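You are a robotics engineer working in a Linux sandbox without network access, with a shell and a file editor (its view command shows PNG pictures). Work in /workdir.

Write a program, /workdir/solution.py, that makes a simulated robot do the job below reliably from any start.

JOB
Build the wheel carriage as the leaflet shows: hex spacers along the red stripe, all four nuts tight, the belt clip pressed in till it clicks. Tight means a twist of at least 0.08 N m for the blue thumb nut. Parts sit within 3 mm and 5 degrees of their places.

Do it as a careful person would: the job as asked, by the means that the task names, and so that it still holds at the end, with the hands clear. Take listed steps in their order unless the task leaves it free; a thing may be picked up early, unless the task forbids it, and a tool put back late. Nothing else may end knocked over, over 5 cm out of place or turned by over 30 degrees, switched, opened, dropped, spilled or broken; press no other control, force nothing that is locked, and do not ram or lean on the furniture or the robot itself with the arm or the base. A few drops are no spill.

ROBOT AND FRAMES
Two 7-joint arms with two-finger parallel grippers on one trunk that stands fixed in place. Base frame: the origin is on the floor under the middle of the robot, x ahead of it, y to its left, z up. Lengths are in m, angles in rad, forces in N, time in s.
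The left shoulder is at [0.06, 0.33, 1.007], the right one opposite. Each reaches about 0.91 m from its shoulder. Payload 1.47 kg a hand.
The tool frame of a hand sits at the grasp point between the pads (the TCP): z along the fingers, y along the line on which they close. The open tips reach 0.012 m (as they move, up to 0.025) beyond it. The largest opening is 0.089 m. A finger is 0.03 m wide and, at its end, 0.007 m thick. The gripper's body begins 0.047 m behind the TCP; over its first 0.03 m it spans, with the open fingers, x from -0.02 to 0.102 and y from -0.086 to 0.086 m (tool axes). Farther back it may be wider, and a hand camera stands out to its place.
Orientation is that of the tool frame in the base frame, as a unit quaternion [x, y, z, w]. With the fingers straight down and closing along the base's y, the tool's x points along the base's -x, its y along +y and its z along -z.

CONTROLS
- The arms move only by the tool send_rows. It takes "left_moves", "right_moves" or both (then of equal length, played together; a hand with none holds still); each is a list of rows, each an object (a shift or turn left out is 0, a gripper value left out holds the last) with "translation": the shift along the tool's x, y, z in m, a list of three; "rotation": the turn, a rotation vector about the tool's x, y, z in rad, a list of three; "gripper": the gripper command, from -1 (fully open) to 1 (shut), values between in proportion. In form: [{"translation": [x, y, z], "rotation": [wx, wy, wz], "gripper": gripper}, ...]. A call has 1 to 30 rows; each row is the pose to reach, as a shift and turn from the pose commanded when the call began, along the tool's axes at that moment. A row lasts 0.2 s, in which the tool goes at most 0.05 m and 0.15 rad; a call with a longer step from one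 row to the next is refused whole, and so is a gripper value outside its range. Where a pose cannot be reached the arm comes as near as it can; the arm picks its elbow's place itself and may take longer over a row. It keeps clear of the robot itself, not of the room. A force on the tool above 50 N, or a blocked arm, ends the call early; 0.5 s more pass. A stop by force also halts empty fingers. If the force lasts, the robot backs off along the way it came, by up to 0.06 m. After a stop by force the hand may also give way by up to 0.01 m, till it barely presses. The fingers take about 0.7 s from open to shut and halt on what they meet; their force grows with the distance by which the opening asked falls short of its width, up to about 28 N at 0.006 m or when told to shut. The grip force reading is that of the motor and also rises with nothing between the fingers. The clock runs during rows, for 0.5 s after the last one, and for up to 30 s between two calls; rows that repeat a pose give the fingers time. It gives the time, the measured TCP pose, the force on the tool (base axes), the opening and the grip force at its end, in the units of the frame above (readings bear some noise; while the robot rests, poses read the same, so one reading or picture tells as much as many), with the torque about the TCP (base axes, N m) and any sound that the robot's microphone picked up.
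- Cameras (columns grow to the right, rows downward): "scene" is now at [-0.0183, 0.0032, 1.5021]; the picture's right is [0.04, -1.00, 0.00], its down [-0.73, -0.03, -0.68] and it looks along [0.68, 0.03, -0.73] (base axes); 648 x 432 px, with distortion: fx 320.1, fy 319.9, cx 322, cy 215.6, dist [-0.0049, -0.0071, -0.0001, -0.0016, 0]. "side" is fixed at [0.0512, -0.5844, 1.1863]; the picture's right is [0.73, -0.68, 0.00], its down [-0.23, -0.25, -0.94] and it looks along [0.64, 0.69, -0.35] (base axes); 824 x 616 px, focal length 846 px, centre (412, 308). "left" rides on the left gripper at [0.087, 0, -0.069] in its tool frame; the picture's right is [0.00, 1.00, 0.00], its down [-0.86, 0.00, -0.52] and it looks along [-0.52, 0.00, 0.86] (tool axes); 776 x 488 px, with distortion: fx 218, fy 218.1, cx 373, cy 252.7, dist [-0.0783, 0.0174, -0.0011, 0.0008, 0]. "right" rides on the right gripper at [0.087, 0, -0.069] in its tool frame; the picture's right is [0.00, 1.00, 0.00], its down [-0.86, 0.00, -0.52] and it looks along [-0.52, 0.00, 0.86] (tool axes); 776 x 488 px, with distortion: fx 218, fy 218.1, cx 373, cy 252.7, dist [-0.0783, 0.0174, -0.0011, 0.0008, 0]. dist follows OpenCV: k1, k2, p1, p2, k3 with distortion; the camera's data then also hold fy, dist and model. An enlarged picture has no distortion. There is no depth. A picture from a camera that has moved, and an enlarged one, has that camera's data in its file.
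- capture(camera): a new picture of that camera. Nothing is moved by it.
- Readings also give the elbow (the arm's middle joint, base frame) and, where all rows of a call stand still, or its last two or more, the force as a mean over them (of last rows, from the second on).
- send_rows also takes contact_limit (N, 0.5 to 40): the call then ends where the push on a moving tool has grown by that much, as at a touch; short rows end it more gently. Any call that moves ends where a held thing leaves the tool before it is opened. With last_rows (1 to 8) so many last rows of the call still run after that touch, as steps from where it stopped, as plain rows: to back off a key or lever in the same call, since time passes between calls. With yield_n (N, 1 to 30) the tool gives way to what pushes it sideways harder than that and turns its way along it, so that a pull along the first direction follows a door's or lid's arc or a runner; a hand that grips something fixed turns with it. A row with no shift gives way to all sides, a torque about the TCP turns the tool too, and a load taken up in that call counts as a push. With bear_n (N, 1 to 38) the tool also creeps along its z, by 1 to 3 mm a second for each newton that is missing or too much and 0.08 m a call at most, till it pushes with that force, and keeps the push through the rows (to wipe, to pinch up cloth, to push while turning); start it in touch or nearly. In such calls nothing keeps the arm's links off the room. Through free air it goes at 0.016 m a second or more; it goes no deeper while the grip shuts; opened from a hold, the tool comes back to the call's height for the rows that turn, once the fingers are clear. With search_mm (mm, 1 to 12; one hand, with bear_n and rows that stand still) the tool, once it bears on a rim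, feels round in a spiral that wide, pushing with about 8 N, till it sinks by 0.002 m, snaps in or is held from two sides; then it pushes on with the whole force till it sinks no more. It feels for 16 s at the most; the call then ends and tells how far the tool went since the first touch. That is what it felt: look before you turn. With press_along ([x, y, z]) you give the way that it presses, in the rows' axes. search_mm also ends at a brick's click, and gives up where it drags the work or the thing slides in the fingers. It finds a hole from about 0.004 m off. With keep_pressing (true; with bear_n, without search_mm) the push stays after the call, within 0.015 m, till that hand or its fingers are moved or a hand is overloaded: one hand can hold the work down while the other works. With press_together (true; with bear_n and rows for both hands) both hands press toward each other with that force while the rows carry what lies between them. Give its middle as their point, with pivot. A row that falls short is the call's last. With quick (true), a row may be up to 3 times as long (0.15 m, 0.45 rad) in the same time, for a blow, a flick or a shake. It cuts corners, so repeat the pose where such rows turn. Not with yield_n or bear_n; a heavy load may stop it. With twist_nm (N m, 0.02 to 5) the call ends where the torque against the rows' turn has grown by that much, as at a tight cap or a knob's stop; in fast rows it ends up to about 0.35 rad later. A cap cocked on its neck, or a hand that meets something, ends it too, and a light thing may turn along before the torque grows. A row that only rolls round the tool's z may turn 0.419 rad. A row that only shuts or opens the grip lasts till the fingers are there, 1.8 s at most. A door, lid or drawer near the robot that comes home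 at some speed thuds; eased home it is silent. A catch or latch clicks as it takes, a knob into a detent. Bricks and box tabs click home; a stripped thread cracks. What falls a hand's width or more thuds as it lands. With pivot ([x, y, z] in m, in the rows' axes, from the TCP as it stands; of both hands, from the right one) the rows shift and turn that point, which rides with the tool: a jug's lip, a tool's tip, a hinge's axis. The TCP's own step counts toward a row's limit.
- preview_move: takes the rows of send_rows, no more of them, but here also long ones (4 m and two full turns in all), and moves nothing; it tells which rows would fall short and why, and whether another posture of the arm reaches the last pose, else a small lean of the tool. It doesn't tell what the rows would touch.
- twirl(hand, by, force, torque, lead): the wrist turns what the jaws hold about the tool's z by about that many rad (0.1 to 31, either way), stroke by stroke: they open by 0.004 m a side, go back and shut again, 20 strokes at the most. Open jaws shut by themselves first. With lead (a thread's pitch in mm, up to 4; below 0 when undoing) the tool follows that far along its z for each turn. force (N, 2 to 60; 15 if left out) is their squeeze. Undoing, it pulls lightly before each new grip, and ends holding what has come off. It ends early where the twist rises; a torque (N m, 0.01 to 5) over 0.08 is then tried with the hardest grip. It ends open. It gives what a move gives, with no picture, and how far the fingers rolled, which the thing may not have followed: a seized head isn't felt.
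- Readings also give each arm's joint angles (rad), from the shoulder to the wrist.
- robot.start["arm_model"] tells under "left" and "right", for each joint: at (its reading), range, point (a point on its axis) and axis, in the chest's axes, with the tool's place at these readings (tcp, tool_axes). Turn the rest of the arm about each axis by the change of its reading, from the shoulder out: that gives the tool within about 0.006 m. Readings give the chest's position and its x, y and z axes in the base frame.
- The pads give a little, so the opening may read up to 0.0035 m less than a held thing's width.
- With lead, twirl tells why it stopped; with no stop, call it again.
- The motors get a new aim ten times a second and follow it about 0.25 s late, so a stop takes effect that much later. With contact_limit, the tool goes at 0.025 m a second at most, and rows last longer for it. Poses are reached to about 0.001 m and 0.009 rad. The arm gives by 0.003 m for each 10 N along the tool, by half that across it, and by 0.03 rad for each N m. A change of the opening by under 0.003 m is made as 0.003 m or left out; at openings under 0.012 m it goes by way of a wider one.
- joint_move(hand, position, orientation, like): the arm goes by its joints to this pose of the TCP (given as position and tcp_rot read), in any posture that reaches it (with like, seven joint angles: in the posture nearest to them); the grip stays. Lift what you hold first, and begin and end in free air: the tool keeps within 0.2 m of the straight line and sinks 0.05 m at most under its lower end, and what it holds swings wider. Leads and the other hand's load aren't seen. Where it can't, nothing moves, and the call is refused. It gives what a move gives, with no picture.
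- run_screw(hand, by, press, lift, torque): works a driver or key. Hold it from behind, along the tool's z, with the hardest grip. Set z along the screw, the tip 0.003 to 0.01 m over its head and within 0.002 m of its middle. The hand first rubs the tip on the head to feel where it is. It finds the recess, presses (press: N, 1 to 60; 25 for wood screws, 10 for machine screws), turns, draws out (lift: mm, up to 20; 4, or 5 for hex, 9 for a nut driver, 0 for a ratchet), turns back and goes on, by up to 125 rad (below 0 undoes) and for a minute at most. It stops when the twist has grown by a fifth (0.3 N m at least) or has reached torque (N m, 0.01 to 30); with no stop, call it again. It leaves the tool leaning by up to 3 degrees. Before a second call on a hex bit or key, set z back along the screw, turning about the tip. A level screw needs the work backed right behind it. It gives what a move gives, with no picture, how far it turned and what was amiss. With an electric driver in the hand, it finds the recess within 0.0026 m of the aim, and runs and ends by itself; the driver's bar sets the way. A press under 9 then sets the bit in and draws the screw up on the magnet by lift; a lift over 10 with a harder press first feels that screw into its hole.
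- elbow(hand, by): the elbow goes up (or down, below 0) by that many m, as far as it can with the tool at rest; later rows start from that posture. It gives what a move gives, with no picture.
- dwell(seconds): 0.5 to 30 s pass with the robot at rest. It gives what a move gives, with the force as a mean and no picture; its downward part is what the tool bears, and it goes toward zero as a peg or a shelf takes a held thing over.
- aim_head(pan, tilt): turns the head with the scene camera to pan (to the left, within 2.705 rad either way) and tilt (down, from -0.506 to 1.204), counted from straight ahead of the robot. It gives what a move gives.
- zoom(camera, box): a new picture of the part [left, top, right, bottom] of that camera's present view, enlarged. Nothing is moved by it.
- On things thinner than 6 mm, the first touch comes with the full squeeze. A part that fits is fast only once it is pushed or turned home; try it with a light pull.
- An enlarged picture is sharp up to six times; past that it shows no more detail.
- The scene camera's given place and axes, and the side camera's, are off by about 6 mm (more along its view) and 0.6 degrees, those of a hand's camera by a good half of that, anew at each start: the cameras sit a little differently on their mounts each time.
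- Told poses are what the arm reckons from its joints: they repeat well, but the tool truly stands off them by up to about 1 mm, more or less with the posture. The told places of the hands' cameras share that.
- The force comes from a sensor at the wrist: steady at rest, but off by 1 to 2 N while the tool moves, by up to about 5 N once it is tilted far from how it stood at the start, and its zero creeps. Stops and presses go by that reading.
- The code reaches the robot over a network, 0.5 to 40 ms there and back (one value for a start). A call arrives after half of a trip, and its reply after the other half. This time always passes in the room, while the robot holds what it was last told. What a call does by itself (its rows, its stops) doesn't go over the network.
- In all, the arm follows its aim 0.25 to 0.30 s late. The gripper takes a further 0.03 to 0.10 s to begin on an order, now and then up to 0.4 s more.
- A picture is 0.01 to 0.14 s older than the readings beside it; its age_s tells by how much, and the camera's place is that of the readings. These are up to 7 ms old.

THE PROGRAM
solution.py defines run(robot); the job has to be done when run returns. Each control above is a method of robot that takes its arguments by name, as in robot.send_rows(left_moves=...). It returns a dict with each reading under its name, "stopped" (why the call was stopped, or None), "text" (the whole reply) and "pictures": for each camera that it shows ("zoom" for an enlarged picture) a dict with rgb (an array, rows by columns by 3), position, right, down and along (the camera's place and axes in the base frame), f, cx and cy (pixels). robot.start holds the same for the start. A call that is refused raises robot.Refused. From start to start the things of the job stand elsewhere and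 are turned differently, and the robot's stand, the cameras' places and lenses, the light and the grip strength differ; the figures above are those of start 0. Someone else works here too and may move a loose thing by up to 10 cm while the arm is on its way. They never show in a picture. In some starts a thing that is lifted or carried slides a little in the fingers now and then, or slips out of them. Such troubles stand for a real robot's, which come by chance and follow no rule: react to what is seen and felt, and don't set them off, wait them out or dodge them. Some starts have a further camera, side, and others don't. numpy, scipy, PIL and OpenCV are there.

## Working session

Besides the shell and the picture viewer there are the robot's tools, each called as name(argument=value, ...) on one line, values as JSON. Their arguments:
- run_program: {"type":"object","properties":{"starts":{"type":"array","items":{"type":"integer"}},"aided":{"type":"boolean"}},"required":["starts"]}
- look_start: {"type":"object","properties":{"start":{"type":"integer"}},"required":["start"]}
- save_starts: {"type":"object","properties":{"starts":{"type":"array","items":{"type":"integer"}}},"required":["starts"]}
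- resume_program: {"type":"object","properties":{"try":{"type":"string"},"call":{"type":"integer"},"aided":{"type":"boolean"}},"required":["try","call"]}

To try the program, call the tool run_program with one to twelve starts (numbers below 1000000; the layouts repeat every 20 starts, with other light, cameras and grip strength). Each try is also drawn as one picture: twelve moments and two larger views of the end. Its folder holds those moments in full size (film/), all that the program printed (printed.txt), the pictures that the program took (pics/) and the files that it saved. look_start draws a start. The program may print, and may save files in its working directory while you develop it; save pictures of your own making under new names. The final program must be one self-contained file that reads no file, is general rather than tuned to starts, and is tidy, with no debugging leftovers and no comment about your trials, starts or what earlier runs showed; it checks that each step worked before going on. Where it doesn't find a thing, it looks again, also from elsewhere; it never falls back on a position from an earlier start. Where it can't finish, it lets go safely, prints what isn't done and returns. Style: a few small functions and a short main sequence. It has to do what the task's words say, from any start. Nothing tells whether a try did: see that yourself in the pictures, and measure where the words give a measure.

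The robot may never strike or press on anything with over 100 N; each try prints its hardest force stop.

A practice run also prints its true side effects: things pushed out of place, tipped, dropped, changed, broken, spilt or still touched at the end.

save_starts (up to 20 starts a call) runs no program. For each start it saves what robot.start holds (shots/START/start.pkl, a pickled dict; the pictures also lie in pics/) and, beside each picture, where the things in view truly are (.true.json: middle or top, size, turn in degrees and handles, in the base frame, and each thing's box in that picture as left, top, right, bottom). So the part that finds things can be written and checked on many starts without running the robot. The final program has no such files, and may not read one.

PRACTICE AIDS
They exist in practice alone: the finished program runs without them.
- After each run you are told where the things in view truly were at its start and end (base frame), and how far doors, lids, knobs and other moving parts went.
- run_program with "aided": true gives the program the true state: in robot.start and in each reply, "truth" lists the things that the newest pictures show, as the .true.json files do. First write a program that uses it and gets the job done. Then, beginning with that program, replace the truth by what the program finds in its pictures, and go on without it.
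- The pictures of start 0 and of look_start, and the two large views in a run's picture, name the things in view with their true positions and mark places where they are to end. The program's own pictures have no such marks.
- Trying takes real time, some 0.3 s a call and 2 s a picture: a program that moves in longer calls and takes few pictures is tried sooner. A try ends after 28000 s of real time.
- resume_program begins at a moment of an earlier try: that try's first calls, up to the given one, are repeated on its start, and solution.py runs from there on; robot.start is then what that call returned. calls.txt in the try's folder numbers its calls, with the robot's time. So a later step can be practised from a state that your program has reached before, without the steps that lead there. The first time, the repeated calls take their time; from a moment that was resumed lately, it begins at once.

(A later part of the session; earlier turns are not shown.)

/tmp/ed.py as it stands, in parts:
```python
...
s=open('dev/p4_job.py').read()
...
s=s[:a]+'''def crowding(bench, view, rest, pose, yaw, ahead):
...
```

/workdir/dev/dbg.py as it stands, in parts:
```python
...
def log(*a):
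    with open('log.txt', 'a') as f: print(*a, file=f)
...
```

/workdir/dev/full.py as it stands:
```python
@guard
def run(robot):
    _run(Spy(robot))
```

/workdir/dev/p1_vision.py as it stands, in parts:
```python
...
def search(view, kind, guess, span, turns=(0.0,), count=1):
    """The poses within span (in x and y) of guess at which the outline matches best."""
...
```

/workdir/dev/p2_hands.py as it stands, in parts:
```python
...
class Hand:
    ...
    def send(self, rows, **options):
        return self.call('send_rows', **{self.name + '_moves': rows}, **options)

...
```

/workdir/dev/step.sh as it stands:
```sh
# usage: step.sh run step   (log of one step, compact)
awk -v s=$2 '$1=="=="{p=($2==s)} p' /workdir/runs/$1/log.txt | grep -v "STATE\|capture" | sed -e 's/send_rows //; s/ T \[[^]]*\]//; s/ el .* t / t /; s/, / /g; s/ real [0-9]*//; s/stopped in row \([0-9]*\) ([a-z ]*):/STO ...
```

```bash
cd /workdir; cat > dev/g.sh <<'E'
# usage: g.sh run step  -> match / grip width / tip summary
awk -v s=$2 '$1=="=="{p=($2==s)} p' /workdir/runs/$1/log.txt | sed 's/np.float[0-9]*//g; s/[][(),]//g' | awk '/NOTE match/{printf "\n%s m%s y%s @%d,%d ", n, $(NF-4), $NF, $(NF-3), $(NF-2)} /NOTE grip/{printf "G(%s,%s) ", $(NF-2), $NF} /^[0-9]+ send_rows [a-z]+ 1 /{for(i=1;i<NF;i++){if($i=="w")w=$(i+1); if($i=="e"){y=$(i+1);l=$(i+2)}}; printf "w%s@%d/%d ", w, y, l} /SETBACK/{printf "!!"} /^[0-9]/{n=$1}'; echo
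E
sh dev/g.sh 026_start18 31 | head -16; sh dev/g.sh 026_start17 31 | head -5;  sh dev/g.sh 026_start19 35; grep -n "did not get" -B1 runs/026_start20/log.txt | grep -v "NOTE\|^--" | sed -e 's/send_rows //; s/ T \[[^]]*\]//; s/ real [0-9]*//; s/, / /g' | cut -c1-230
```

```text
w22.5@66/-28 
197 m0.78 y30.0 @759,284 G(1.57,-10.5) w9.3@90/0 w16.5@55/0 
210 m0.67 y75.0 @728,208 G(1.31,-0.0) w9.3@75/0 w16.8@-4/0 
223 m0.82 y90.0 @729,210 G(-0.0,-0.0) w8.7@0/0 w15.6@-93/0 
238 m0.73 y67.5 @730,211 G(1.18,-0.0) w9.3@67/0 w16.5@-4/0 
251 m0.84 y82.5 @726,210 G(1.44,-0.0) w14.1@82/0 w20.7@-4/0 
264 m0.71 y120.0 @728,210 G(0.52,-0.0) w16.5@29/0 w24.0@-94/0 
279 m0.81 y52.5 @728,211 G(0.92,-0.0) w14.1@52/0 w20.7@-4/0 
292 m0.72 y60.0 @729,211 G(1.05,-0.0) w9.3@60/0 w16.5@-4/0 
305 m0.82 y82.5 @727,210 G(1.44,-0.0) w14.1@82/0 w20.7@-4/0 
318 m0.72 y52.5 @729,210 G(0.92,-0.0) w9.3@52/0 w16.5@-4/0 
331 m0.81 y82.5 @728,210 !!w28.5@-4/0 w88.8@-5/0 
366 m0.77 y82.5 @728,210 G(1.44,-0.0) w14.1@82/0 w20.7@-7/0 
379 m0.73 y52.5 @726,172 G(0.92,-0.0) w9.3@52/0 w16.8@-7/0 
392 m0.83 y82.5 @728,172 G(-0.13,-0.0) w9.3@-7/0 w16.5@-97/0 
407 m0.72 y52.5 @727,172 G(0.92,-0.0) w9.3@52/0 w16.5@-7/0 
w14.8@-12/-18 w88.8@-5/0 G(-0.26,-0.0) w11.2@-14/0 w21.2@65/-29 
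119 m0.72 y37.5 @782,256 G(2.23,-4.0) w9.2@127/6 w16.4@85/5 
132 m0.65 y82.5 @731,205 G(-0.13,-0.0) w11.2@-7/0 w18.4@-94/0 
149 m0.65 y82.5 @730,205 G(-0.13,-0.0) w9.2@-7/0 w15.6@-94/0 
166 m0.65 y82.5 @730,204 G(-0.13,-0.0) w11.2@-7/0 w18.4@-95/0 
w32.5@-61/-34 
289 m0.84 y0.0 @735,-220 G(-1.77,-0.0) w18.3@-101/0 !!w88.7@5/0 w25.5@-93/0 w32.5@-93/0 
334 m0.83 y7.5 @734,-160 G(-1.69,-0.0) w18.3@-96/0 !!w88.7@5/0 w25.5@-101/0 w32.5@-101/0 
379 m0.83 y0.0 @730,-225 G(-2.04,-0.0) w18.8@-116/0 !!w88.7@5/0 w25.5@-108/0 w32.5@-108/0 
424 m0.81 y22.5 @732,-163 G(-2.21,-0.0) w18.3@-126/0 !!w88.7@5/0 w25.5@-145/0 w32.5@-145/0 
470 m0.77 y135.0 @756,-195 G(-2.36,-0.0) w11.3@-135/0 w17.7@97/0 
485 m0.65 y172.5 @730,-165 w22.9@-7/-15 w29.6@171/60 G(0.14,-0.0) w23.5@8/0 
121-101 right 22  p [740.8 -182.5 847.6] e [-49.6 20.0 5.9] F [-0.1 0.1 0.2] w 34.3 0.0 el [0.35 -0.31 1.06] q7 -2.079 t 189.6  {'right hand out of reach approached as far as the arm can': 'row 9 (row 9: the arm is stretched; shor
381-300 right 4  p [720.8 -237.9 838.8] e [-141.7 53.3 8.8] F [-0.1 0.3 0.6] w 31.3 0.0 el [0.28 -0.47 1.15] q7 -1.576 t 682.5 stopped in row 2 (right hand): the arm was blocked (forearm on something ou {'the right forearm leant o
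387-305 joint_move right 0 {'position': [0.6574999237060546 -0.17250007629394523 0.9590000000000002] 'orientation': [0.0 0.9915618937147881 0.0 0.12963414261969486] 'like': [-0.2 0.4 0.4 1.8 -0.15 1.1 np.float64(-2.741984149038954
434-344 right 22  p [739.6 -185.9 847.9] e [-38.9 16.0 6.9] F [-0.4 0.6 0.2] w 34.3 0.0 el [0.35 -0.3 1.03] q7 -2.265 t 788.8  {'right hand out of reach approached as far as the arm can': 'row 10 (row 10: the arm is stretched; sho
```

```bash
cd /workdir; python3 - <<'E'
import re
for r in ('026_start20','026_start19','024_start20','024_start17'):
    out=[]
    for l in open(f'runs/{r}/log.txt'):
        m=re.search(r'^(\d+) \w+ right .* p (\[[^]]*\]) e (\[[^]]*\]).* el (\[[^]]*\])',l)
        if m: out.append((eval(m[4])[1],m[1],m[2],m[3],m[4]))
    out=[o for o in out if int(o[1])>6]; out.sort(); print(r); [print('  ',*o[1:]) for o in out[:3]]
E
grep -i "wall\|alcove" runs/026_start20/printed.txt runs/026_start20/calls.txt | head
```

```text
026_start20
   297 [724.9, -244.0, 843.8] [-143.6, 53.3, 7.7] [0.28, -0.47, 1.15]
   298 [724.1, -240.6, 839.6] [-142.0, 53.4, 8.9] [0.28, -0.47, 1.15]
   299 [722.0, -239.0, 839.4] [-141.6, 53.4, 9.1] [0.28, -0.47, 1.15]
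026_start19
   241 [720.9, -168.3, 843.4] [-172.6, 59.9, 0.1] [0.33, -0.39, 1.11]
   242 [721.7, -168.3, 775.1] [-172.5, 59.9, 0.2] [0.35, -0.39, 1.06]
   243 [721.7, -168.3, 775.1] [-172.5, 59.9, 0.2] [0.35, -0.39, 1.06]
024_start20
   550 [657.4, -171.7, 959.2] [-0.1, -14.6, -0.1] [0.26, -0.43, 1.21]
   192 [625.7, -267.7, 847.2] [0.7, -0.3, 0.1] [0.24, -0.37, 1.24]
   375 [691.0, -262.7, 847.5] [0.1, -0.1, -0.2] [0.29, -0.36, 1.19]
024_start17
   613 [659.9, -167.2, 974.0] [-0.1, -14.9, 0.1] [0.26, -0.42, 1.21]
   192 [641.8, -264.2, 847.9] [0.9, -0.3, -0.0] [0.25, -0.37, 1.23]
   442 [707.8, -259.6, 774.4] [0.7, -0.1, -0.1] [0.32, -0.36, 1.15]
```

View /workdir/runs/026_start20/film.png

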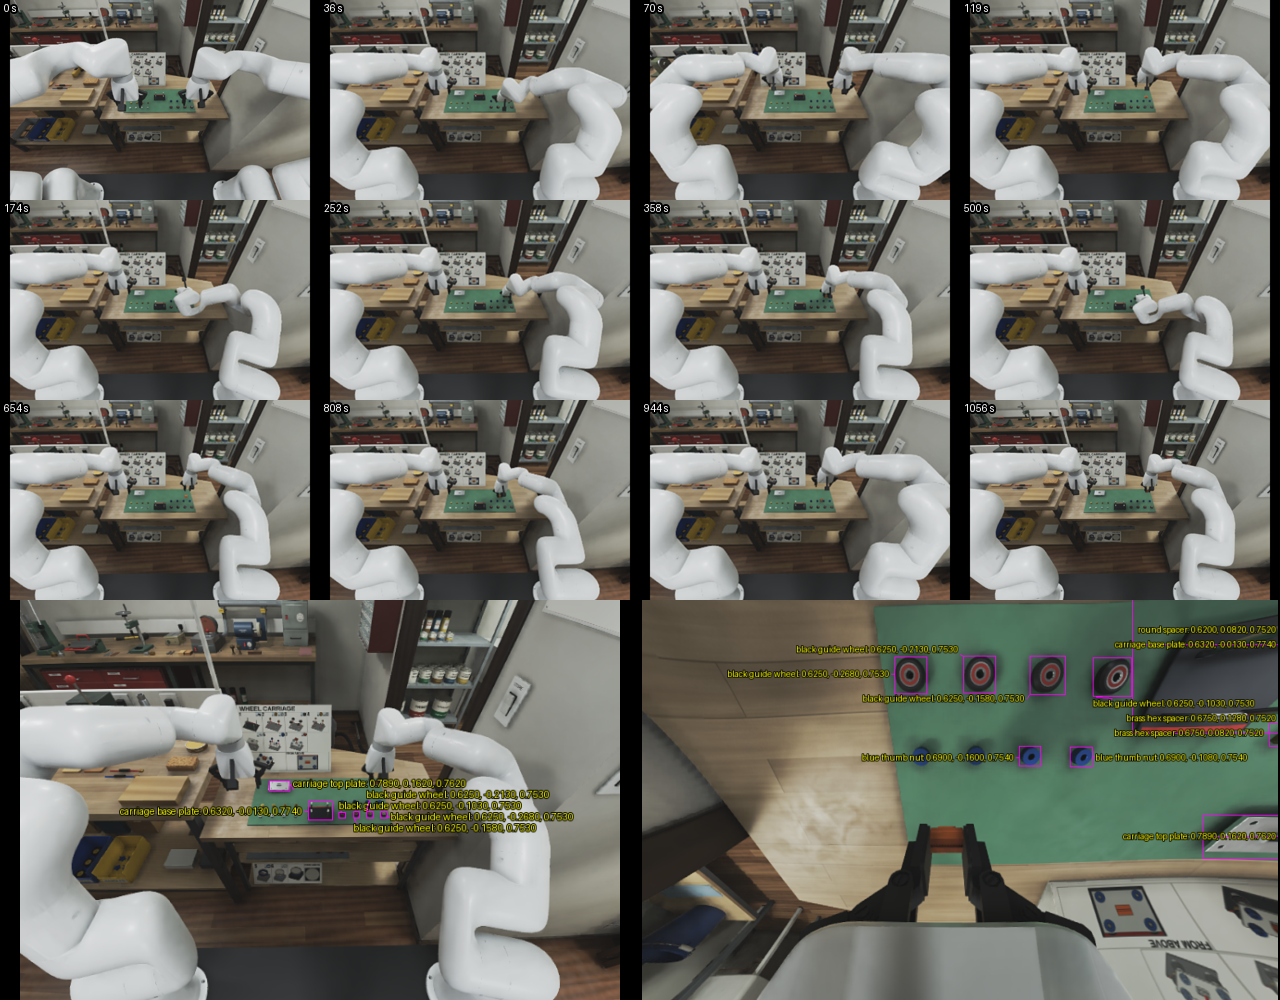

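```bash
cd /workdir; ls; ls dev; wc -l dev/p*.py dev/dbg.py dev/e13.py dev/full.py; cat dev/mk.sh
```

```text
dev
pics
runs
shots
solution.py
start0
a1.py
base0.py
chk.py
cont.py
dbg.py
e1.py
e10.py
e11.py
e12.py
e13.py
e2.py
e3.py
e4.py
e5.py
e6.py
e7.py
e8.py
e9.py
f.sh
full.py
g.sh
geo0.py
geo1.py
lm.py
m.png
m1.png
m2.png
m_scene.png
m_side.png
mk.sh
mont.py
mounts.pkl
p1_vision.py
p2_hands.py
p3_bench.py
p4_job.py
res.sh
sh.sh
shares.py
step.sh
sub.py
summ.py
t1.py
t10.py
t11.py
t12.py
t13.py
t14.py
t2.py
t3.py
t4.py
t5.py
t6.py
t7.py
t8.py
t9.py
  348 dev/p1_vision.py
  186 dev/p2_hands.py
   98 dev/p3_bench.py
  494 dev/p4_job.py
   74 dev/dbg.py
   29 dev/e13.py
    3 dev/full.py
 1232 total
cd /workdir; cat dev/p1_vision.py dev/p2_hands.py dev/p3_bench.py $(ls dev/p4_job.py 2>/dev/null) dev/dbg.py dev/$1.py > solution.py; python3 -m py_compile solution.py; rm -rf __pycache__
```

```bash
cd /workdir; cat dev/p1_vision.py
```

```text
"""Builds the wheel carriage of the leaflet with two arms and their hand cameras.

Lengths are in m. A pose is [x, y, z, yaw] of the middle of a part's underside; at yaw 0 a
part's long side lies along y and the base's red stripe points away from the robot.
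"""
from contextlib import suppress

import cv2
import numpy as np
from scipy.optimize import least_squares
from scipy.spatial.transform import Rotation

MM = 0.001
UP = np.array([0.0, 0.0, 1.0])

# The kit.
NAMES = dict(round='round spacer', hex='hex spacer', wheel='wheel')
SYMMETRY = {'hex': np.pi / 3, 'clip': np.pi, 'plate': np.pi, 'plate askew': np.pi}  # in yaw
HEIGHT = dict(round=9 * MM, hex=9 * MM, wheel=11 * MM, nut=12 * MM, plate=4 * MM, clip=18.5 * MM, base=8 * MM)
WIDTH = dict(round=12 * MM, hex=12 * MM, wheel=24 * MM, nut=16 * MM, plate=19 * MM, clip=24 * MM, base=69 * MM)
FACE = dict(round=('grey', 4.6), hex=('yellow', 4.4), wheel=('red', 5.8), nut=('blue', 5.6),
            plate=('grey', 20), clip=('yellow', 5.5))  # colour on a ring of that radius (mm)
UPRIGHT = dict(round=0.6, hex=0.7, wheel=0.7, nut=0.58, plate=0.65, clip=0.75)  # share of edges met from close by
BASE_SEEN = {'posts': 0.4, 'near posts': 0.58, 'plate': 0.35}  # the same for the marks that tell the base's pose
POSTS = np.array([[20, 32, 0], [20, -32, 0], [-20, 32, 0], [-20, -32, 0]]) * MM  # stripe side first
BASE_HALF = np.array([34, 48]) * MM
STRIPE = np.array([32, 0, 8]) * MM  # its middle
POST_TOP = 52.5 * MM
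SOCKET = 6 * MM
PLATE_STAND = 8.5 * MM
MAT = 3 * MM
CENTRE = np.zeros(3)
SPACERS = ('hex', 'hex', 'round', 'round')
STACK = ((8 * MM, SPACERS), (17 * MM, ('wheel',) * 4), (28 * MM, SPACERS))  # height and parts of each layer
SEAT = dict(plate=37 * MM, nut=45.5 * MM, clip=42.5 * MM)  # where they rest before they are turned or pressed


# ---------------------------------------------------------------- shapes

def spin(yaw):
    return Rotation.from_euler('z', yaw).as_matrix()


def wrap(angle, period=2 * np.pi):
    return (angle + period / 2) % period - period / 2


def place(points, pose):
    return points @ spin(pose[3]).T + pose[:3]


def line(a, b, count):
    """Edge samples from a to b (given in mm), each a short segment along the edge."""
    a, b = np.array(a) * MM, np.array(b) * MM
    middles = a + (np.arange(count)[:, None] + 0.5) / count * (b - a)
    half = (b - a) / np.linalg.norm(b - a) * 0.1 * MM
    return np.stack([middles - half, middles + half], 1)


def ring(radius, z, count):
    angles = np.arange(count)[:, None] * 2 * np.pi / count + [-0.02, 0.02]
    return np.stack([radius * np.cos(angles), radius * np.sin(angles), z + 0 * angles], -1) * MM


def disc(radius, count=36):
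    angles = np.arange(count) * 2 * np.pi / count
    return radius * np.c_[np.cos(angles), np.sin(angles)]


def box(half_x, half_y):
    return np.array([[1, 1], [-1, 1], [-1, -1], [1, -1]]) * [half_x, half_y]


def polygon(corners, z, pitch):
    return np.vstack([line([*a, z], [*b, z], round(np.linalg.norm(b - a) / pitch))
                      for a, b in zip(corners, np.roll(corners, -1, 0))])


def prism(section, *heights):
    return np.vstack([np.c_[section, np.full(len(section), z)] for z in heights])


def solid(kind, tip=0, roll=0):
    """The convex pieces (the main one first) of a part that is rolled about its axis and tipped toward -x."""
    pieces = dict(round=[prism(disc(6), 0, 9)], hex=[prism(disc(6.93, 6), 0, 9)],
                  wheel=[np.vstack([prism(disc(12), 2.5, 8.5), prism(disc(9.7), 0, 11)])],
                  nut=[prism(disc(8), 3.5, 12), prism(disc(5.75), 0, 3.5)],
                  clip=[prism(box(7, 12), 5, 18.5), prism(box(4, 7), 0, 5)])[kind]
    pieces = [Rotation.from_euler('zy', [roll, -tip], degrees=True).apply(piece * MM) for piece in pieces]
    return [piece - [*pieces[0].mean(0)[:2], np.vstack(pieces)[:, 2].min()] for piece in pieces]


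# The ways in which the small parts can come to rest; the bare name stands for upright.
RESTS = {kind: solid(kind) for kind in ('round', 'hex', 'wheel', 'clip')}
FALLEN = {'round on its side': solid('round', 90), 'hex on its side': solid('hex', 90, 30),
          'wheel on its side': solid('wheel', 90), 'nut on its side': solid('nut', 90),
          'nut upside down': solid('nut', 180), 'clip on its side': solid('clip', 90),
          'clip on its end': solid('clip', 90, 90), 'clip upside down': solid('clip', 180)}
RESTS.update(FALLEN)
HEIGHT.update({rest: np.vstack(pieces)[:, 2].max() for rest, pieces in FALLEN.items()})
WIDTH.update({rest: np.ptp(np.vstack(pieces)[:, :2], axis=0).max() for rest, pieces in FALLEN.items()})
HEIGHT['plate askew'], WIDTH['plate askew'] = HEIGHT['plate'], WIDTH['plate']


def thread(post, eye):
    """The bright threaded end of a post as seen from eye."""
    bearing = np.arctan2(*(eye - post)[1::-1])
    x, y, top = -2.5 * np.sin(bearing), 2.5 * np.cos(bearing), POST_TOP / MM
    sides = [line([s * x, s * y, top - 12], [s * x, s * y, top - 2.5], 10) for s in (1, -1)]
    return np.vstack(sides + [ring(1.5, top, 20)]) + post


def outline(kind, eye):
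    """The edges by which a thing is known, in its own frame."""
    top = HEIGHT.get(kind, 0) / MM
    if kind == 'round':
        edges = [ring(6.0, top, 48), ring(3.15, top, 24)]
    elif kind == 'hex':
        edges = [polygon(disc(6.93, 6), top, 0.87), ring(2.7, top, 30)]
    elif kind == 'wheel':
        edges = [ring(8.0, top, 40), ring(6.95, top, 30), ring(4.55, top, 30)]
    elif kind == 'nut':
        edges = [ring(8.0, top, 54), ring(3.25, top, 20)]
    elif kind == 'plate':
        edges = [polygon(box(29, 44), top, 3)] + [ring(3.0, top, 12) + post for post in POSTS]
    elif kind == 'clip':
        edges = [polygon(box(6.9, 12), top, 1.3)]
    else:
        edges = [thread(post, eye) for post in (POSTS[2:] if kind == 'near posts' else POSTS)]
    return np.vstack(edges)


# ---------------------------------------------------------------- seeing

def slopes(rgb):
    """Colour gradients along the columns and the rows, evened out over light and shade."""
    tone = cv2.GaussianBlur(np.sqrt(rgb.astype(np.float32) + 8), (0, 0), 0.9)
    return cv2.Sobel(tone, -1, 1, 0) / 8, cv2.Sobel(tone, -1, 0, 1) / 8


def sample(image, pixels):
    pixels = pixels.astype(np.float32)
    return cv2.remap(image, pixels[..., 0], pixels[..., 1], cv2.INTER_CUBIC)


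def camera_axes(picture):
    return np.column_stack([picture[k] for k in ('right', 'down', 'along')])


class View:
    """A picture with its camera; mount is the turn and shift of the camera off its told place."""

    def __init__(self, picture, mount=np.zeros(6)):
        told = Rotation.from_matrix(camera_axes(picture))
        self.picture, self.rgb = picture, picture['rgb']
        self.axes = (told * Rotation.from_rotvec(mount[:3])).as_matrix()
        self.eye = picture['position'] + told.apply(mount[3:])
        self.f, self.centre = picture['f'], np.array([picture['cx'], picture['cy']])

    def project(self, points):
        local = (points - self.eye) @ self.axes
        flat = local[..., :2] / np.maximum(local[..., 2:], 1e-3)
        if 'dist' in self.picture:
            r2 = (flat ** 2).sum(-1, keepdims=True).clip(0, 3)
            flat = flat * (1 + self.picture['dist'][0] * r2 + self.picture['dist'][1] * r2 ** 2)
        return self.f * flat + self.centre

    def on_level(self, pixels, z):
        rays = np.concatenate([(pixels - self.centre) / self.f, np.ones_like(pixels[..., :1])], -1) @ self.axes.T
        return self.eye + rays * (z - self.eye[2]) / rays[..., 2:]

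    def plan(self, corner, shape, cell):
        """The level plane through corner as seen from above; rows run along x, columns along y."""
        x, y = np.mgrid[:shape[0], :shape[1]] * cell
        return sample(self.rgb, self.project(corner + np.stack([x, y, 0 * x], -1)))

    def edges(self, kind, pose):
        return outline(kind, spin(-pose[3]) @ (self.eye - pose[:3]))


def peaks(scores, cell, count):
    """Yields the score, layer and offset from the middle of the highest separate peaks in a stack of maps."""
    best, layer = np.max(scores, 0), np.argmax(scores, 0)
    for _ in range(count):
        row, column = np.unravel_index(best.argmax(), best.shape)
        yield best[row, column], layer[row, column], ([row, column] - np.array(best.shape) // 2) * cell
        cv2.circle(best, (int(column), int(row)), int(8 * MM / cell), -1.0, -1)


def search(view, kind, guess, span, turns=(0.0,), count=1):
    """The poses within span (in x and y) of guess at which the outline matches best."""
    top = guess[2] + HEIGHT.get(kind, POST_TOP)
    cell = np.linalg.norm(view.eye - [*guess[:2], top]) / view.f
    traces = [view.on_level(view.project(place(view.edges(kind, pose), pose)), top)[..., :2] - guess[:2]
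              for pose in guess + np.outer(turns, [0, 0, 0, 1])]
    rim, reach = int(abs(np.vstack(traces)).max() / cell) + 2, np.ceil(np.ones(2) * span / cell).astype(int)
    gy, gx = slopes(view.plan(np.r_[guess[:2] - (reach + rim) * cell, top], 2 * (reach + rim) + 1, cell))
    xx, yy, xy = (gx * gx).sum(2), (gy * gy).sum(2), (gx * gy).sum(2)
    field = np.dstack([yy - xx, -2 * xy]) / (xx + yy + 0.2 ** 2)[..., None]
    scores = []
    for trace in traces:
        angle = 2 * np.arctan2(*(trace[:, 1] - trace[:, 0]).T[::-1])
        template = np.zeros((2 * rim + 1, 2 * rim + 1, 2), np.float32)
        rows, columns = np.round(trace.mean(1) / cell).astype(int).T + rim
        np.add.at(template, (rows, columns), np.c_[np.cos(angle), np.sin(angle)] / len(trace))
        scores.append(cv2.matchTemplate(field, template, cv2.TM_CCORR))
    return [guess + np.r_[offset, 0, turns[turn]] for _, turn, offset in peaks(scores, cell, count)]


def fit(view, kind, pose, free):
    """Refines the free entries of pose on the picture's edges; also gives the share of edges met."""
    start, pose, (gu, gv), edges = pose, pose.copy(), slopes(view.rgb), view.edges(kind, pose)

    def misses(values):
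        pose[free], bloom = values[:-1], values[-1]
        return ((view.project(place(edges.mean(1), pose)) - targets) * normals).sum(1) - bloom * brighter

    for reach in (4.0, 2.5, 2.0):
        ends = view.project(place(edges, pose))
        normals = (ends[:, 1] - ends[:, 0])[:, ::-1] * [1, -1]
        normals /= np.linalg.norm(normals, axis=1, keepdims=True)
        steps = np.arange(-reach, reach + 0.01, 0.125)
        probes = ends.mean(1)[:, None] + steps[:, None] * normals[:, None]
        u, v, (nu, nv) = sample(gu, probes), sample(gv, probes), normals.T[..., None, None]
        across, along = u * nu + v * nv, u * nv - v * nu
        peak = np.arange(len(edges)), np.linalg.norm(across, axis=2).argmax(1)
        strength = np.linalg.norm(across[peak], axis=1)
        good = (strength > np.maximum(0.12, 2 * np.linalg.norm(along[peak], axis=1))) & (abs(steps[peak[1]]) < reach)
        targets, brighter = probes[peak], np.tanh(2 * across[peak].mean(1))
        if good.sum() < 12:
            return pose, 0.0
        result = least_squares(lambda values: np.r_[misses(values)[good], 0.5 * values[-1]], np.r_[pose[free], 0],
                               loss='cauchy', f_scale=0.4, x_scale=np.r_[np.array([MM, MM, MM, 0.02])[free], 5])
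        met = good & (abs(misses(result.x)) < 1.0)
    return (pose, met.mean()) if np.linalg.norm(pose[:3] - start[:3]) < 15 * MM else (start, 0.0)


def fit_plate(view, pose, free):
    """Like fit, begun from several sides: the lower edge of the plate's rim can pass for the upper."""
    ahead = np.cross(UP, view.axes[:, 0])
    starts = [pose + np.r_[ahead * shift * MM, yaw] for shift in (0, -1.5, 1.5) for yaw in (0, -0.025, 0.025)]
    return max((fit(view, 'plate', start, free) for start in starts), key=lambda found: found[1])


def colour_names(rgb):
    r, g, b = np.moveaxis(rgb + 1.0, -1, 0)
    return np.select([(b > 1.35 * r) & (b > 1.1 * g), g > 1.15 * r, b < 0.85 * g, r > 1.3 * g],
                     ['blue', 'green', 'yellow', 'red'], 'grey')


def colour(view, points):
    """The name of the colour that the picture mostly has at these points."""
    return colour_names(np.median(sample(view.rgb, view.project(points)).reshape(-1, 3), 0)).item()


def turns_of(kind):
    """The yaws at which an outline looks different."""
    limit, step = dict(hex=(30, 10), clip=(90, 10), plate=(90, 4)).get(kind, (0, 1))
    return np.radians(np.arange(-limit, limit + 1, step))


def confirm(view, kind, pose, least=0.5):
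    """The refined pose, if edges and colour there are those of such a part; else None."""
    if kind == 'plate':
        pose, share = fit_plate(view, pose, [0, 1, 2, 3])
    else:
        pose, share = fit(view, kind, pose, [0, 1, 3] if kind in SYMMETRY else [0, 1])
    name, radius = FACE[kind]
    if share > 0.85 or (share >= least and colour(view, place(ring(radius, HEIGHT[kind] / MM, 24), pose)) == name):
        return pose


def locate(view, kind, guess, span, least=0.5):
    """The pose of the part of that kind within span of guess, or None."""
    return confirm(view, kind, search(view, kind, guess, span, turns_of(kind))[0], least)


def upright_parts(view, kind, middle, span, count):
    """The poses of the upright parts of that kind within span of middle."""
    poses = []
    for guess in search(view, kind, middle, span, turns_of(kind), count):
        pose = confirm(view, kind, guess, 0.4)
        if pose is not None and all(np.linalg.norm(pose[:2] - other[:2]) > 0.9 * WIDTH[kind] for other in poses):
            poses.append(pose)
    return poses


def stands_out(rgb, kind):
    """Where a picture may show such a part: it differs from its surroundings other than by being in shade."""
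    near, around = cv2.medianBlur(rgb, 3), cv2.medianBlur(rgb, 101)
    ratio = np.log((near + 10.0) / (around + 10.0))
    possible = colour_names(near) == FACE[kind][0] if kind in ('nut', 'clip', 'hex') else ~is_green(near)
    return possible & ((np.ptp(ratio, axis=2) > 0.2) | (ratio.mean(2) > 0.3) | (ratio.mean(2) < -1.1))


def match(views, kind, guess, span, count=1):
    """The overlaps, rests and poses at which a part's silhouette best covers things within span of guess."""
    cell, rim, level = 0.5 * MM, 64, guess[2] + 7 * MM
    half = int(span / cell) + rim
    options = [(rest, yaw) for rest in RESTS if rest.startswith(kind) for yaw in np.radians(np.arange(0, 360, 7.5))]
    scores = np.zeros((len(options), 2 * (half - rim) + 1, 2 * (half - rim) + 1), np.float32)
    for view in views:
        things = np.uint8(stands_out(view.plan(np.r_[guess[:2] - half * cell, level], [2 * half + 1] * 2, cell), kind))
        for score, (rest, yaw) in zip(scores, options):
            mask = np.zeros((2 * rim + 1, 2 * rim + 1), np.uint8)
            for piece in RESTS[rest]:
                cast = view.on_level(view.project(place(piece, np.r_[guess[:3], yaw])), level) - guess[:3]
                cv2.fillConvexPoly(mask, cv2.convexHull(np.int32(8 * (cast[:, 1::-1] / cell + rim))), 1, shift=3)
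            inside, near = [cv2.matchTemplate(things, m, cv2.TM_CCORR) for m in (mask, cv2.dilate(mask, np.ones((13, 13))))]
            score += inside / (mask.sum() + near - inside) / len(views)
    return [(score, options[i][0], np.r_[guess[:2] + offset, guess[2], options[i][1]])
            for score, i, offset in peaks(scores, cell, count)]


def find_stripe(view, middle, span):
    """The base's pose by its red stripe, or None."""
    corner = np.r_[middle[:2] - span, middle[2] + STRIPE[2]]
    r, g, b = np.moveaxis(view.plan(corner, (2 * span / MM).astype(int), MM).astype(np.float32), -1, 0)
    red = (r > 1.6 * g + 10) & (b > 0.75 * g)
    count, labels = cv2.connectedComponents(cv2.dilate(red.astype(np.uint8), np.ones((13, 13))))
    for label in range(1, count):
        centre, size, angle = cv2.minAreaRect(np.argwhere(red & (labels == label)))
        if 70 < max(size) < 105 and min(size) < 9:
            for yaw in np.radians(angle + 90 * (size[0] > size[1]) + np.array([0, -180])):
                pose = np.r_[corner + np.r_[centre, 0] * MM - spin(yaw) @ STRIPE, wrap(yaw)]
                if colour(view, place(ring(12, 8, 24), pose)) == 'grey':
                    return pose


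def is_green(rgb):
    r, g, b = np.moveaxis(rgb.astype(np.float32), -1, 0)
    return (g > 1.2 * r + 2) & (g > 1.05 * b + 2)


def find_mat(views):
    """The middle of the mat, at the height where the views agree on it best; None if it isn't seen."""
    cell, best = 5 * MM, (0.3, None)
    for z in np.arange(0.55, 0.95, 0.003):
        corner = np.array([0.2, -0.7, z])
        votes = sum(is_green(view.plan(corner, (190, 280), cell)).astype(np.uint8) for view in views)
        count, labels, stats, _ = cv2.connectedComponentsWithStats(np.minimum(votes, 1))
        shared = np.bincount(labels[votes > 1], minlength=count + 1)
        mat = shared.argmax()
        agreement = (votes[labels == mat] - 1.0).mean() if shared[mat] * cell ** 2 > 0.02 else 0
        if agreement > best[0]:
            middle = cv2.minAreaRect(np.argwhere((labels == mat) & (votes > 1)))[0]
            best = agreement, corner + np.r_[middle, 0] * cell
    return best[1]
```

```bash
cd /workdir; cat dev/p2_hands.py dev/p3_bench.py
```

```text
# ---------------------------------------------------------------- hands

TIP = 25 * MM  # how far the fingertips reach beyond the TCP at small openings
FULL_OPENING = 88.8 * MM
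WRIST = 0.247  # from the TCP back to the wrist joint
REACH = 0.715  # from the shoulder out to the wrist
ELBOW_UP = [-0.2, 0.4, 0.4, 1.8, -0.15, 1.1]
CLEAR = 75 * MM  # height over the mat at which fingertips and loads pass over the work
STROKE = 3.65  # one stroke on a nut, in rad
PUSH = 2 * MM  # how far the hand leads a nut down during a stroke
TWIST = 0.13  # N m
SLACK = dict(nut=2.2 * MM, clip=1.8 * MM)  # how far over its seat a part may end; 1.2 mm for the others
TRIES = 8
GRIP_HEIGHT = {'plate': 5 * MM, 'plate askew': 5 * MM, 'clip': 10 * MM}  # of the fingertips over the part's underside
# For tipping a fallen part up: the fingers' lean, how far ahead of their middle it is gripped, its symmetry in yaw.
TIPPING = {'round on its side': (0.1, 9 * MM, np.pi), 'hex on its side': (0.1, 9 * MM, np.pi),
           'wheel on its side': (0.26, 8 * MM, np.pi), 'nut on its side': (0.26, 5 * MM, 2 * np.pi),
           'nut upside down': (0.2, 6 * MM, 0.01), 'clip on its side': (0.4, MM, 2 * np.pi),
           'clip on its end': (0.4, 2 * MM, 2 * np.pi), 'clip upside down': (0.3, 5 * MM, np.pi)}


class Setback(Exception):
    """A step that did not work."""


def expect(result, otherwise):
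    if result is None or (isinstance(result, (bool, np.bool_)) and not result):
        raise Setback(otherwise)
    return result


def attitude(yaw, tilt=0.0):
    """Tool axes with the fingers down and leaning toward yaw by tilt; they close along the turned y."""
    return Rotation.from_euler('ZY', [yaw, -tilt]).as_matrix() @ np.diag([-1.0, 1.0, -1.0])


def heading(axes):
    return np.arctan2(-axes[0, 1], axes[1, 1])


def lean(axes):
    return -np.arcsin(axes[2, 0])


def command(opening):
    return float(np.clip(1 - 2 * opening / FULL_OPENING, -1, 1))


class Hand:
    """One arm with its gripper and camera."""

    def __init__(self, robot, name):
        self.robot, self.name, self.side = robot, name, 1 if name == 'left' else -1
        self.shoulder = np.array(robot.start['chest position']) + [0.06, 0.33 * self.side, 0]
        self.floor, self.clicked, self.balked = 0.0, False, []
        self.hold = self.first_view = self.mat_view = None
        self.read(robot.start)
        picture = robot.start['pictures'][name]
        self.mount = np.zeros(6)
        self.camera = self.axes.T @ (picture['position'] - self.position), self.axes.T @ camera_axes(picture)

    def read(self, reply):
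        self.position = np.array(reply[self.name + '_position'])
        self.axes = Rotation.from_quat(reply[self.name + '_tcp_rot']).as_matrix()
        self.width, self.joints = reply[self.name + '_width'], reply[self.name + '_joint angles']
        self.clicked |= any(sound in str(reply.get('heard')) for sound in ('snap', 'click'))

    def call(self, control, **arguments):
        try:
            reply = getattr(self.robot, control)(**arguments)
        except self.robot.Refused as refusal:
            raise Setback(f'the robot refused a move ({refusal})') from refusal
        self.read(reply)
        if self.hold is not None and self.width < 4 * MM:
            self.hold = None
            raise Setback('a part slipped out of the fingers')
        return reply

    def send(self, rows, **options):
        return self.call('send_rows', **{self.name + '_moves': rows}, **options)

    def bearing(self, point):
        return np.arctan2(*(point[:2] - self.shoulder[:2])[::-1])

    def outward(self, point):
        """The heading over point at which the wrist has nearly its whole turn ahead of it."""
        return self.bearing(point) + 0.1 * self.side

    def wrist(self, position, axes):
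        """Roughly the last joint's angle at a pose."""
        return (self.side * (heading(axes) - self.bearing(position)) + 0.3) % (2 * np.pi) - 3.3

    def swing(self, position, axes):
        """How far the heading turns on the way to a pose, going round the side that the wrist allows."""
        roughly = self.side * (self.wrist(position, axes) - self.joints[6]) + self.bearing(position) - self.bearing(self.position)
        return roughly + wrap(heading(axes) - heading(self.axes) - roughly)

    def move(self, position, axes=None, opening=None, step=0.04, touch=None):
        """Goes in a straight line, easing in and out; with touch (N) it may end at a contact. Gives if it arrived."""
        swing, goal = (0, self.axes) if axes is None else (self.swing(position, axes), axes)
        shift = self.axes.T @ (position - self.position)
        turn = Rotation.from_matrix(self.axes.T @ goal).as_rotvec()
        count = int(1.6 * max(np.linalg.norm(shift) / step, max(np.linalg.norm(turn), abs(swing)) / 0.14)) + 2
        if count > 28:
            halfway = attitude(heading(self.axes) + swing / 2, (lean(self.axes) + lean(goal)) / 2)
            return (self.move((position + self.position) / 2, None if axes is None else halfway, opening, step, touch)
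                    and self.move(position, axes, opening, step, touch))
        shares = np.sin(np.pi / 2 * np.minimum(np.arange(1, count + 3) / count, 1)) ** 2
        grip = {} if opening is None else dict(gripper=command(opening))
        rows = [dict(translation=(shift * share).tolist(), rotation=(turn * share).tolist(), **grip) for share in shares]
        self.send(rows, **(dict(contact_limit=touch) if touch else {}))
        arrived = np.linalg.norm(self.position - position) < 4 * MM
        return arrived if touch else expect(arrived, 'the arm did not get to its place')

    def roll(self, angle, push=0.0, opening=None, step=0.41, **options):
        """Sets the opening, shifts by push along the fingers and rolls about them; gives if it was stopped."""
        count = int(abs(angle) / step) + 1
        rows = [dict(translation=[0, 0, push], rotation=[0, 0, angle * i / count]) for i in range(count + 1)]
        return bool(self.send(([] if opening is None else [dict(gripper=command(opening))]) + rows, **options)['stopped'])

    def feel_for_hole(self):
        self.send([{}] * 3, bear_n=4, search_mm=3, press_along=(self.axes.T @ -UP).tolist())

    def raise_elbow(self, position, axes):
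        """Goes to a pose in free air in the posture that keeps the elbow up, away from the room."""
        self.call('joint_move', hand=self.name, position=position.tolist(),
                  orientation=Rotation.from_matrix(axes).as_quat().tolist(), like=[*ELBOW_UP, self.wrist(position, axes)])
        expect(np.linalg.norm(self.position - position) < 0.01, 'the arm did not get to its place')

    def grip(self, opening):
        self.send([dict(gripper=command(opening))])

    def over(self, point):
        """The TCP's place at passing height over point."""
        return np.r_[point[:2], self.floor + CLEAR + TIP]

    def rise(self):
        if self.over(self.position)[2] > self.position[2] + 2 * MM:
            self.move(self.over(self.position), step=0.015)

    def release(self):
        """Opens a little and rises."""
        self.hold = None
        self.grip(self.width + 7 * MM)
        self.rise()

    def look(self, point, zoom):
        """An enlarged picture around point; the tool's pose is taken anew from the camera's."""
        (offset, turn), lens = self.camera, self.robot.start['pictures'][self.name]
        right, down, along = (self.axes @ turn).T
        told = dict(lens, position=self.position + self.axes @ offset, right=right, down=down, along=along)
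        size = np.array(lens['rgb'].shape[1::-1])
        corner = np.clip(View(told, self.mount).project(point) - size / zoom / 2, 0, size - size / zoom)
        reply = self.robot.zoom(camera=self.name, box=[*corner.tolist(), *(corner + size / zoom).tolist()])
        picture = reply['pictures']['zoom']
        self.axes = Rotation.from_matrix(camera_axes(picture) @ turn.T).as_matrix()
        self.position = picture['position'] - self.axes @ offset
        return View(picture, self.mount)

    def approach(self, point, yaw, period=None):
        """The most upright axes, turned to yaw as far as the wrist lets, that bring the tips over point; or None."""
        short = self.side * (self.outward(point) - yaw)
        if period:
            yaw += self.side * period * np.ceil((short - 0.05) / period)
        else:
            yaw += self.side * max(short, 0)
        for tilt in sorted(np.arange(-25, 26) * 0.02, key=abs):
            wrist = point + CLEAR * UP - (WRIST + TIP) * attitude(yaw, tilt)[:, 2]
            if np.linalg.norm(wrist - self.shoulder) < REACH:
                return attitude(yaw, tilt)

    def take_hold(self, pose):
        """Notes that a part at pose now rides with the tool."""
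        self.hold = self.axes.T @ (pose[:3] - self.position), self.axes.T @ spin(pose[3])

    def held_pose(self):
        offset, turn = self.hold
        return np.r_[self.position + self.axes @ offset, heading(self.axes @ turn)]

    def carry(self, pose, step=0.015, touch=None):
        """Brings the held part to pose."""
        offset, turn = self.hold
        axes = spin(pose[3]) @ turn.T
        return self.move(pose[:3] - axes @ offset, axes, step=step, touch=touch)


# ---------------------------------------------------------------- the bench

def calibrate(hand, marks):
    """Finds how the camera sits on the hand, and the mat's height, by viewing the same parts from several sides."""
    kinds, poses = [kind for kind, _ in marks], np.array([pose for _, pose in marks])
    middle, tops, sightings = np.median(poses[:, :3], 0), np.array([HEIGHT[kind] for kind in kinds]), []
    first = np.r_[hand.mount, middle[2], poses[:, :2].ravel()]
    doubt = np.r_[[0.01] * 3, [5 * MM] * 3, 10 * MM, [20 * MM] * (2 * len(poses))]

    def misses(values):
        spots = values[7:].reshape(-1, 2)
        seen = [View(picture, values[:6]).on_level(pixels, values[6] + tops[which, None])[:, :2] - spots[which]
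                for picture, which, pixels in sightings]
        return np.r_[np.concatenate(seen).ravel() / (0.2 * MM), (values - first) / doubt]

    values = first
    for yaw, tilt, height in ((0.1, 0, 0.18), (0.1, 0, 0.08), (0.8, 0, 0.1), (1.6, 0, 0.1), (1.6, 0.35, 0.1),
                              (0.1, 0.4, 0.08), (0.1, -0.2, 0.12)):
        hand.move(middle + height * UP, attitude(hand.side * yaw, tilt))
        view = hand.look(middle, 1.4 + 9 * height)
        found = [locate(view, kind, pose, 15 * MM, 0.4) for kind, pose in zip(kinds, poses)]
        which = [i for i, pose in enumerate(found) if pose is not None]
        if which:
            sightings.append((view.picture, which, view.project(np.array([found[i][:3] + tops[i] * UP for i in which]))))
            values = least_squares(misses, values, loss='soft_l1', x_scale=doubt).x
            hand.mount, poses[:, 2], poses[:, :2] = values[:6], values[6], values[7:].reshape(-1, 2)
    hand.floor = values[6]
    return len(sightings) >= 5 and np.median(abs(misses(values))) < 2


class Bench:
    """The two hands and what they know about the mat and the base."""

    def __init__(self, robot):
        self.left, self.right = self.hands = [Hand(robot, name) for name in ('left', 'right')]
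        self.robot, self.covered, self.upset = robot, False, False
        self.mat = self.base = self.active = None
        self.first_heights = {}

    def use(self, hand):
        """Makes room for hand."""
        if self.active not in (None, hand):
            self.park(self.active)
        self.active = hand
        return hand

    def hover(self, hand, offset, axes):
        """Goes to a place high over the hand's side of the mat; wide turns are made only there."""
        position = self.mat + np.array(offset) * [1, hand.side, 1]
        if np.linalg.norm(hand.position - position) < 2 * MM and np.allclose(hand.axes, axes, atol=0.02):
            return
        with suppress(Setback):
            hand.rise()
            if abs(hand.swing(position, axes)) > 1.6:
                hand.move(position)
            hand.move(position, axes, FULL_OPENING)
        if abs(hand.joints[2] - ELBOW_UP[2]) > 0.3 or np.linalg.norm(hand.position - position) > 0.01:
            hand.raise_elbow(position, axes)

    def park(self, hand, yaw=0.1):
        self.hover(hand, [-0.14, 0.25, 0.22], attitude(yaw * hand.side))

    def look_down(self, hand, point, zoom):
        """A picture of point from high over the mat."""
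        self.hover(self.use(hand), [-0.06, 0.16, 0.22], attitude(0.0, 0.26))
        return hand.look(point, zoom)

    def overview(self, hand):
        hand.mat_view = self.look_down(hand, self.mat + [0, 0.12 * hand.side, 0], 2)
        hand.first_view = hand.first_view or hand.mat_view
        return hand.mat_view

    def survey(self, hand, kind):
        """The upright parts of that kind on the hand's side of the mat."""
        middle = np.r_[self.mat[:2] + [0, 0.12 * hand.side], hand.floor + PLATE_STAND * (kind == 'plate'), 0]
        return upright_parts(self.overview(hand), kind, middle, np.array([0.16, 0.2]), 16)

    def clearing(self, hand):
        """A pose on the barest mat within the hand's easy reach."""
        cell = 2 * MM
        corner = np.r_[self.mat[:2] + [-0.15, 0.2 * hand.side - 0.1], hand.floor]
        room = cv2.distanceTransform(np.uint8(is_green(hand.mat_view.plan(corner, (120, 101), cell))), cv2.DIST_L2, 5)
        window = room[30:91, 35:66]
        point = corner + np.r_[np.array(np.unravel_index(window.argmax(), window.shape)) + [30, 35], 0] * cell
        return np.r_[point, hand.outward(point)]

    def on(self, spot, height):
        """The pose at that spot of the base, that high over the mat."""
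        return np.r_[place(spot + height * UP, self.base), self.base[3]]

    def on_base(self, pose, margin=0.0):
        return (abs(spin(-self.base[3]) @ (pose[:3] - self.base[:3]))[:2] < BASE_HALF + margin).all()

    def off_posts(self, points):
        """How far points are from the nearest post."""
        return np.linalg.norm(points[..., None, :2] - place(POSTS, self.base)[:, :2], axis=-1).min(-1)
```

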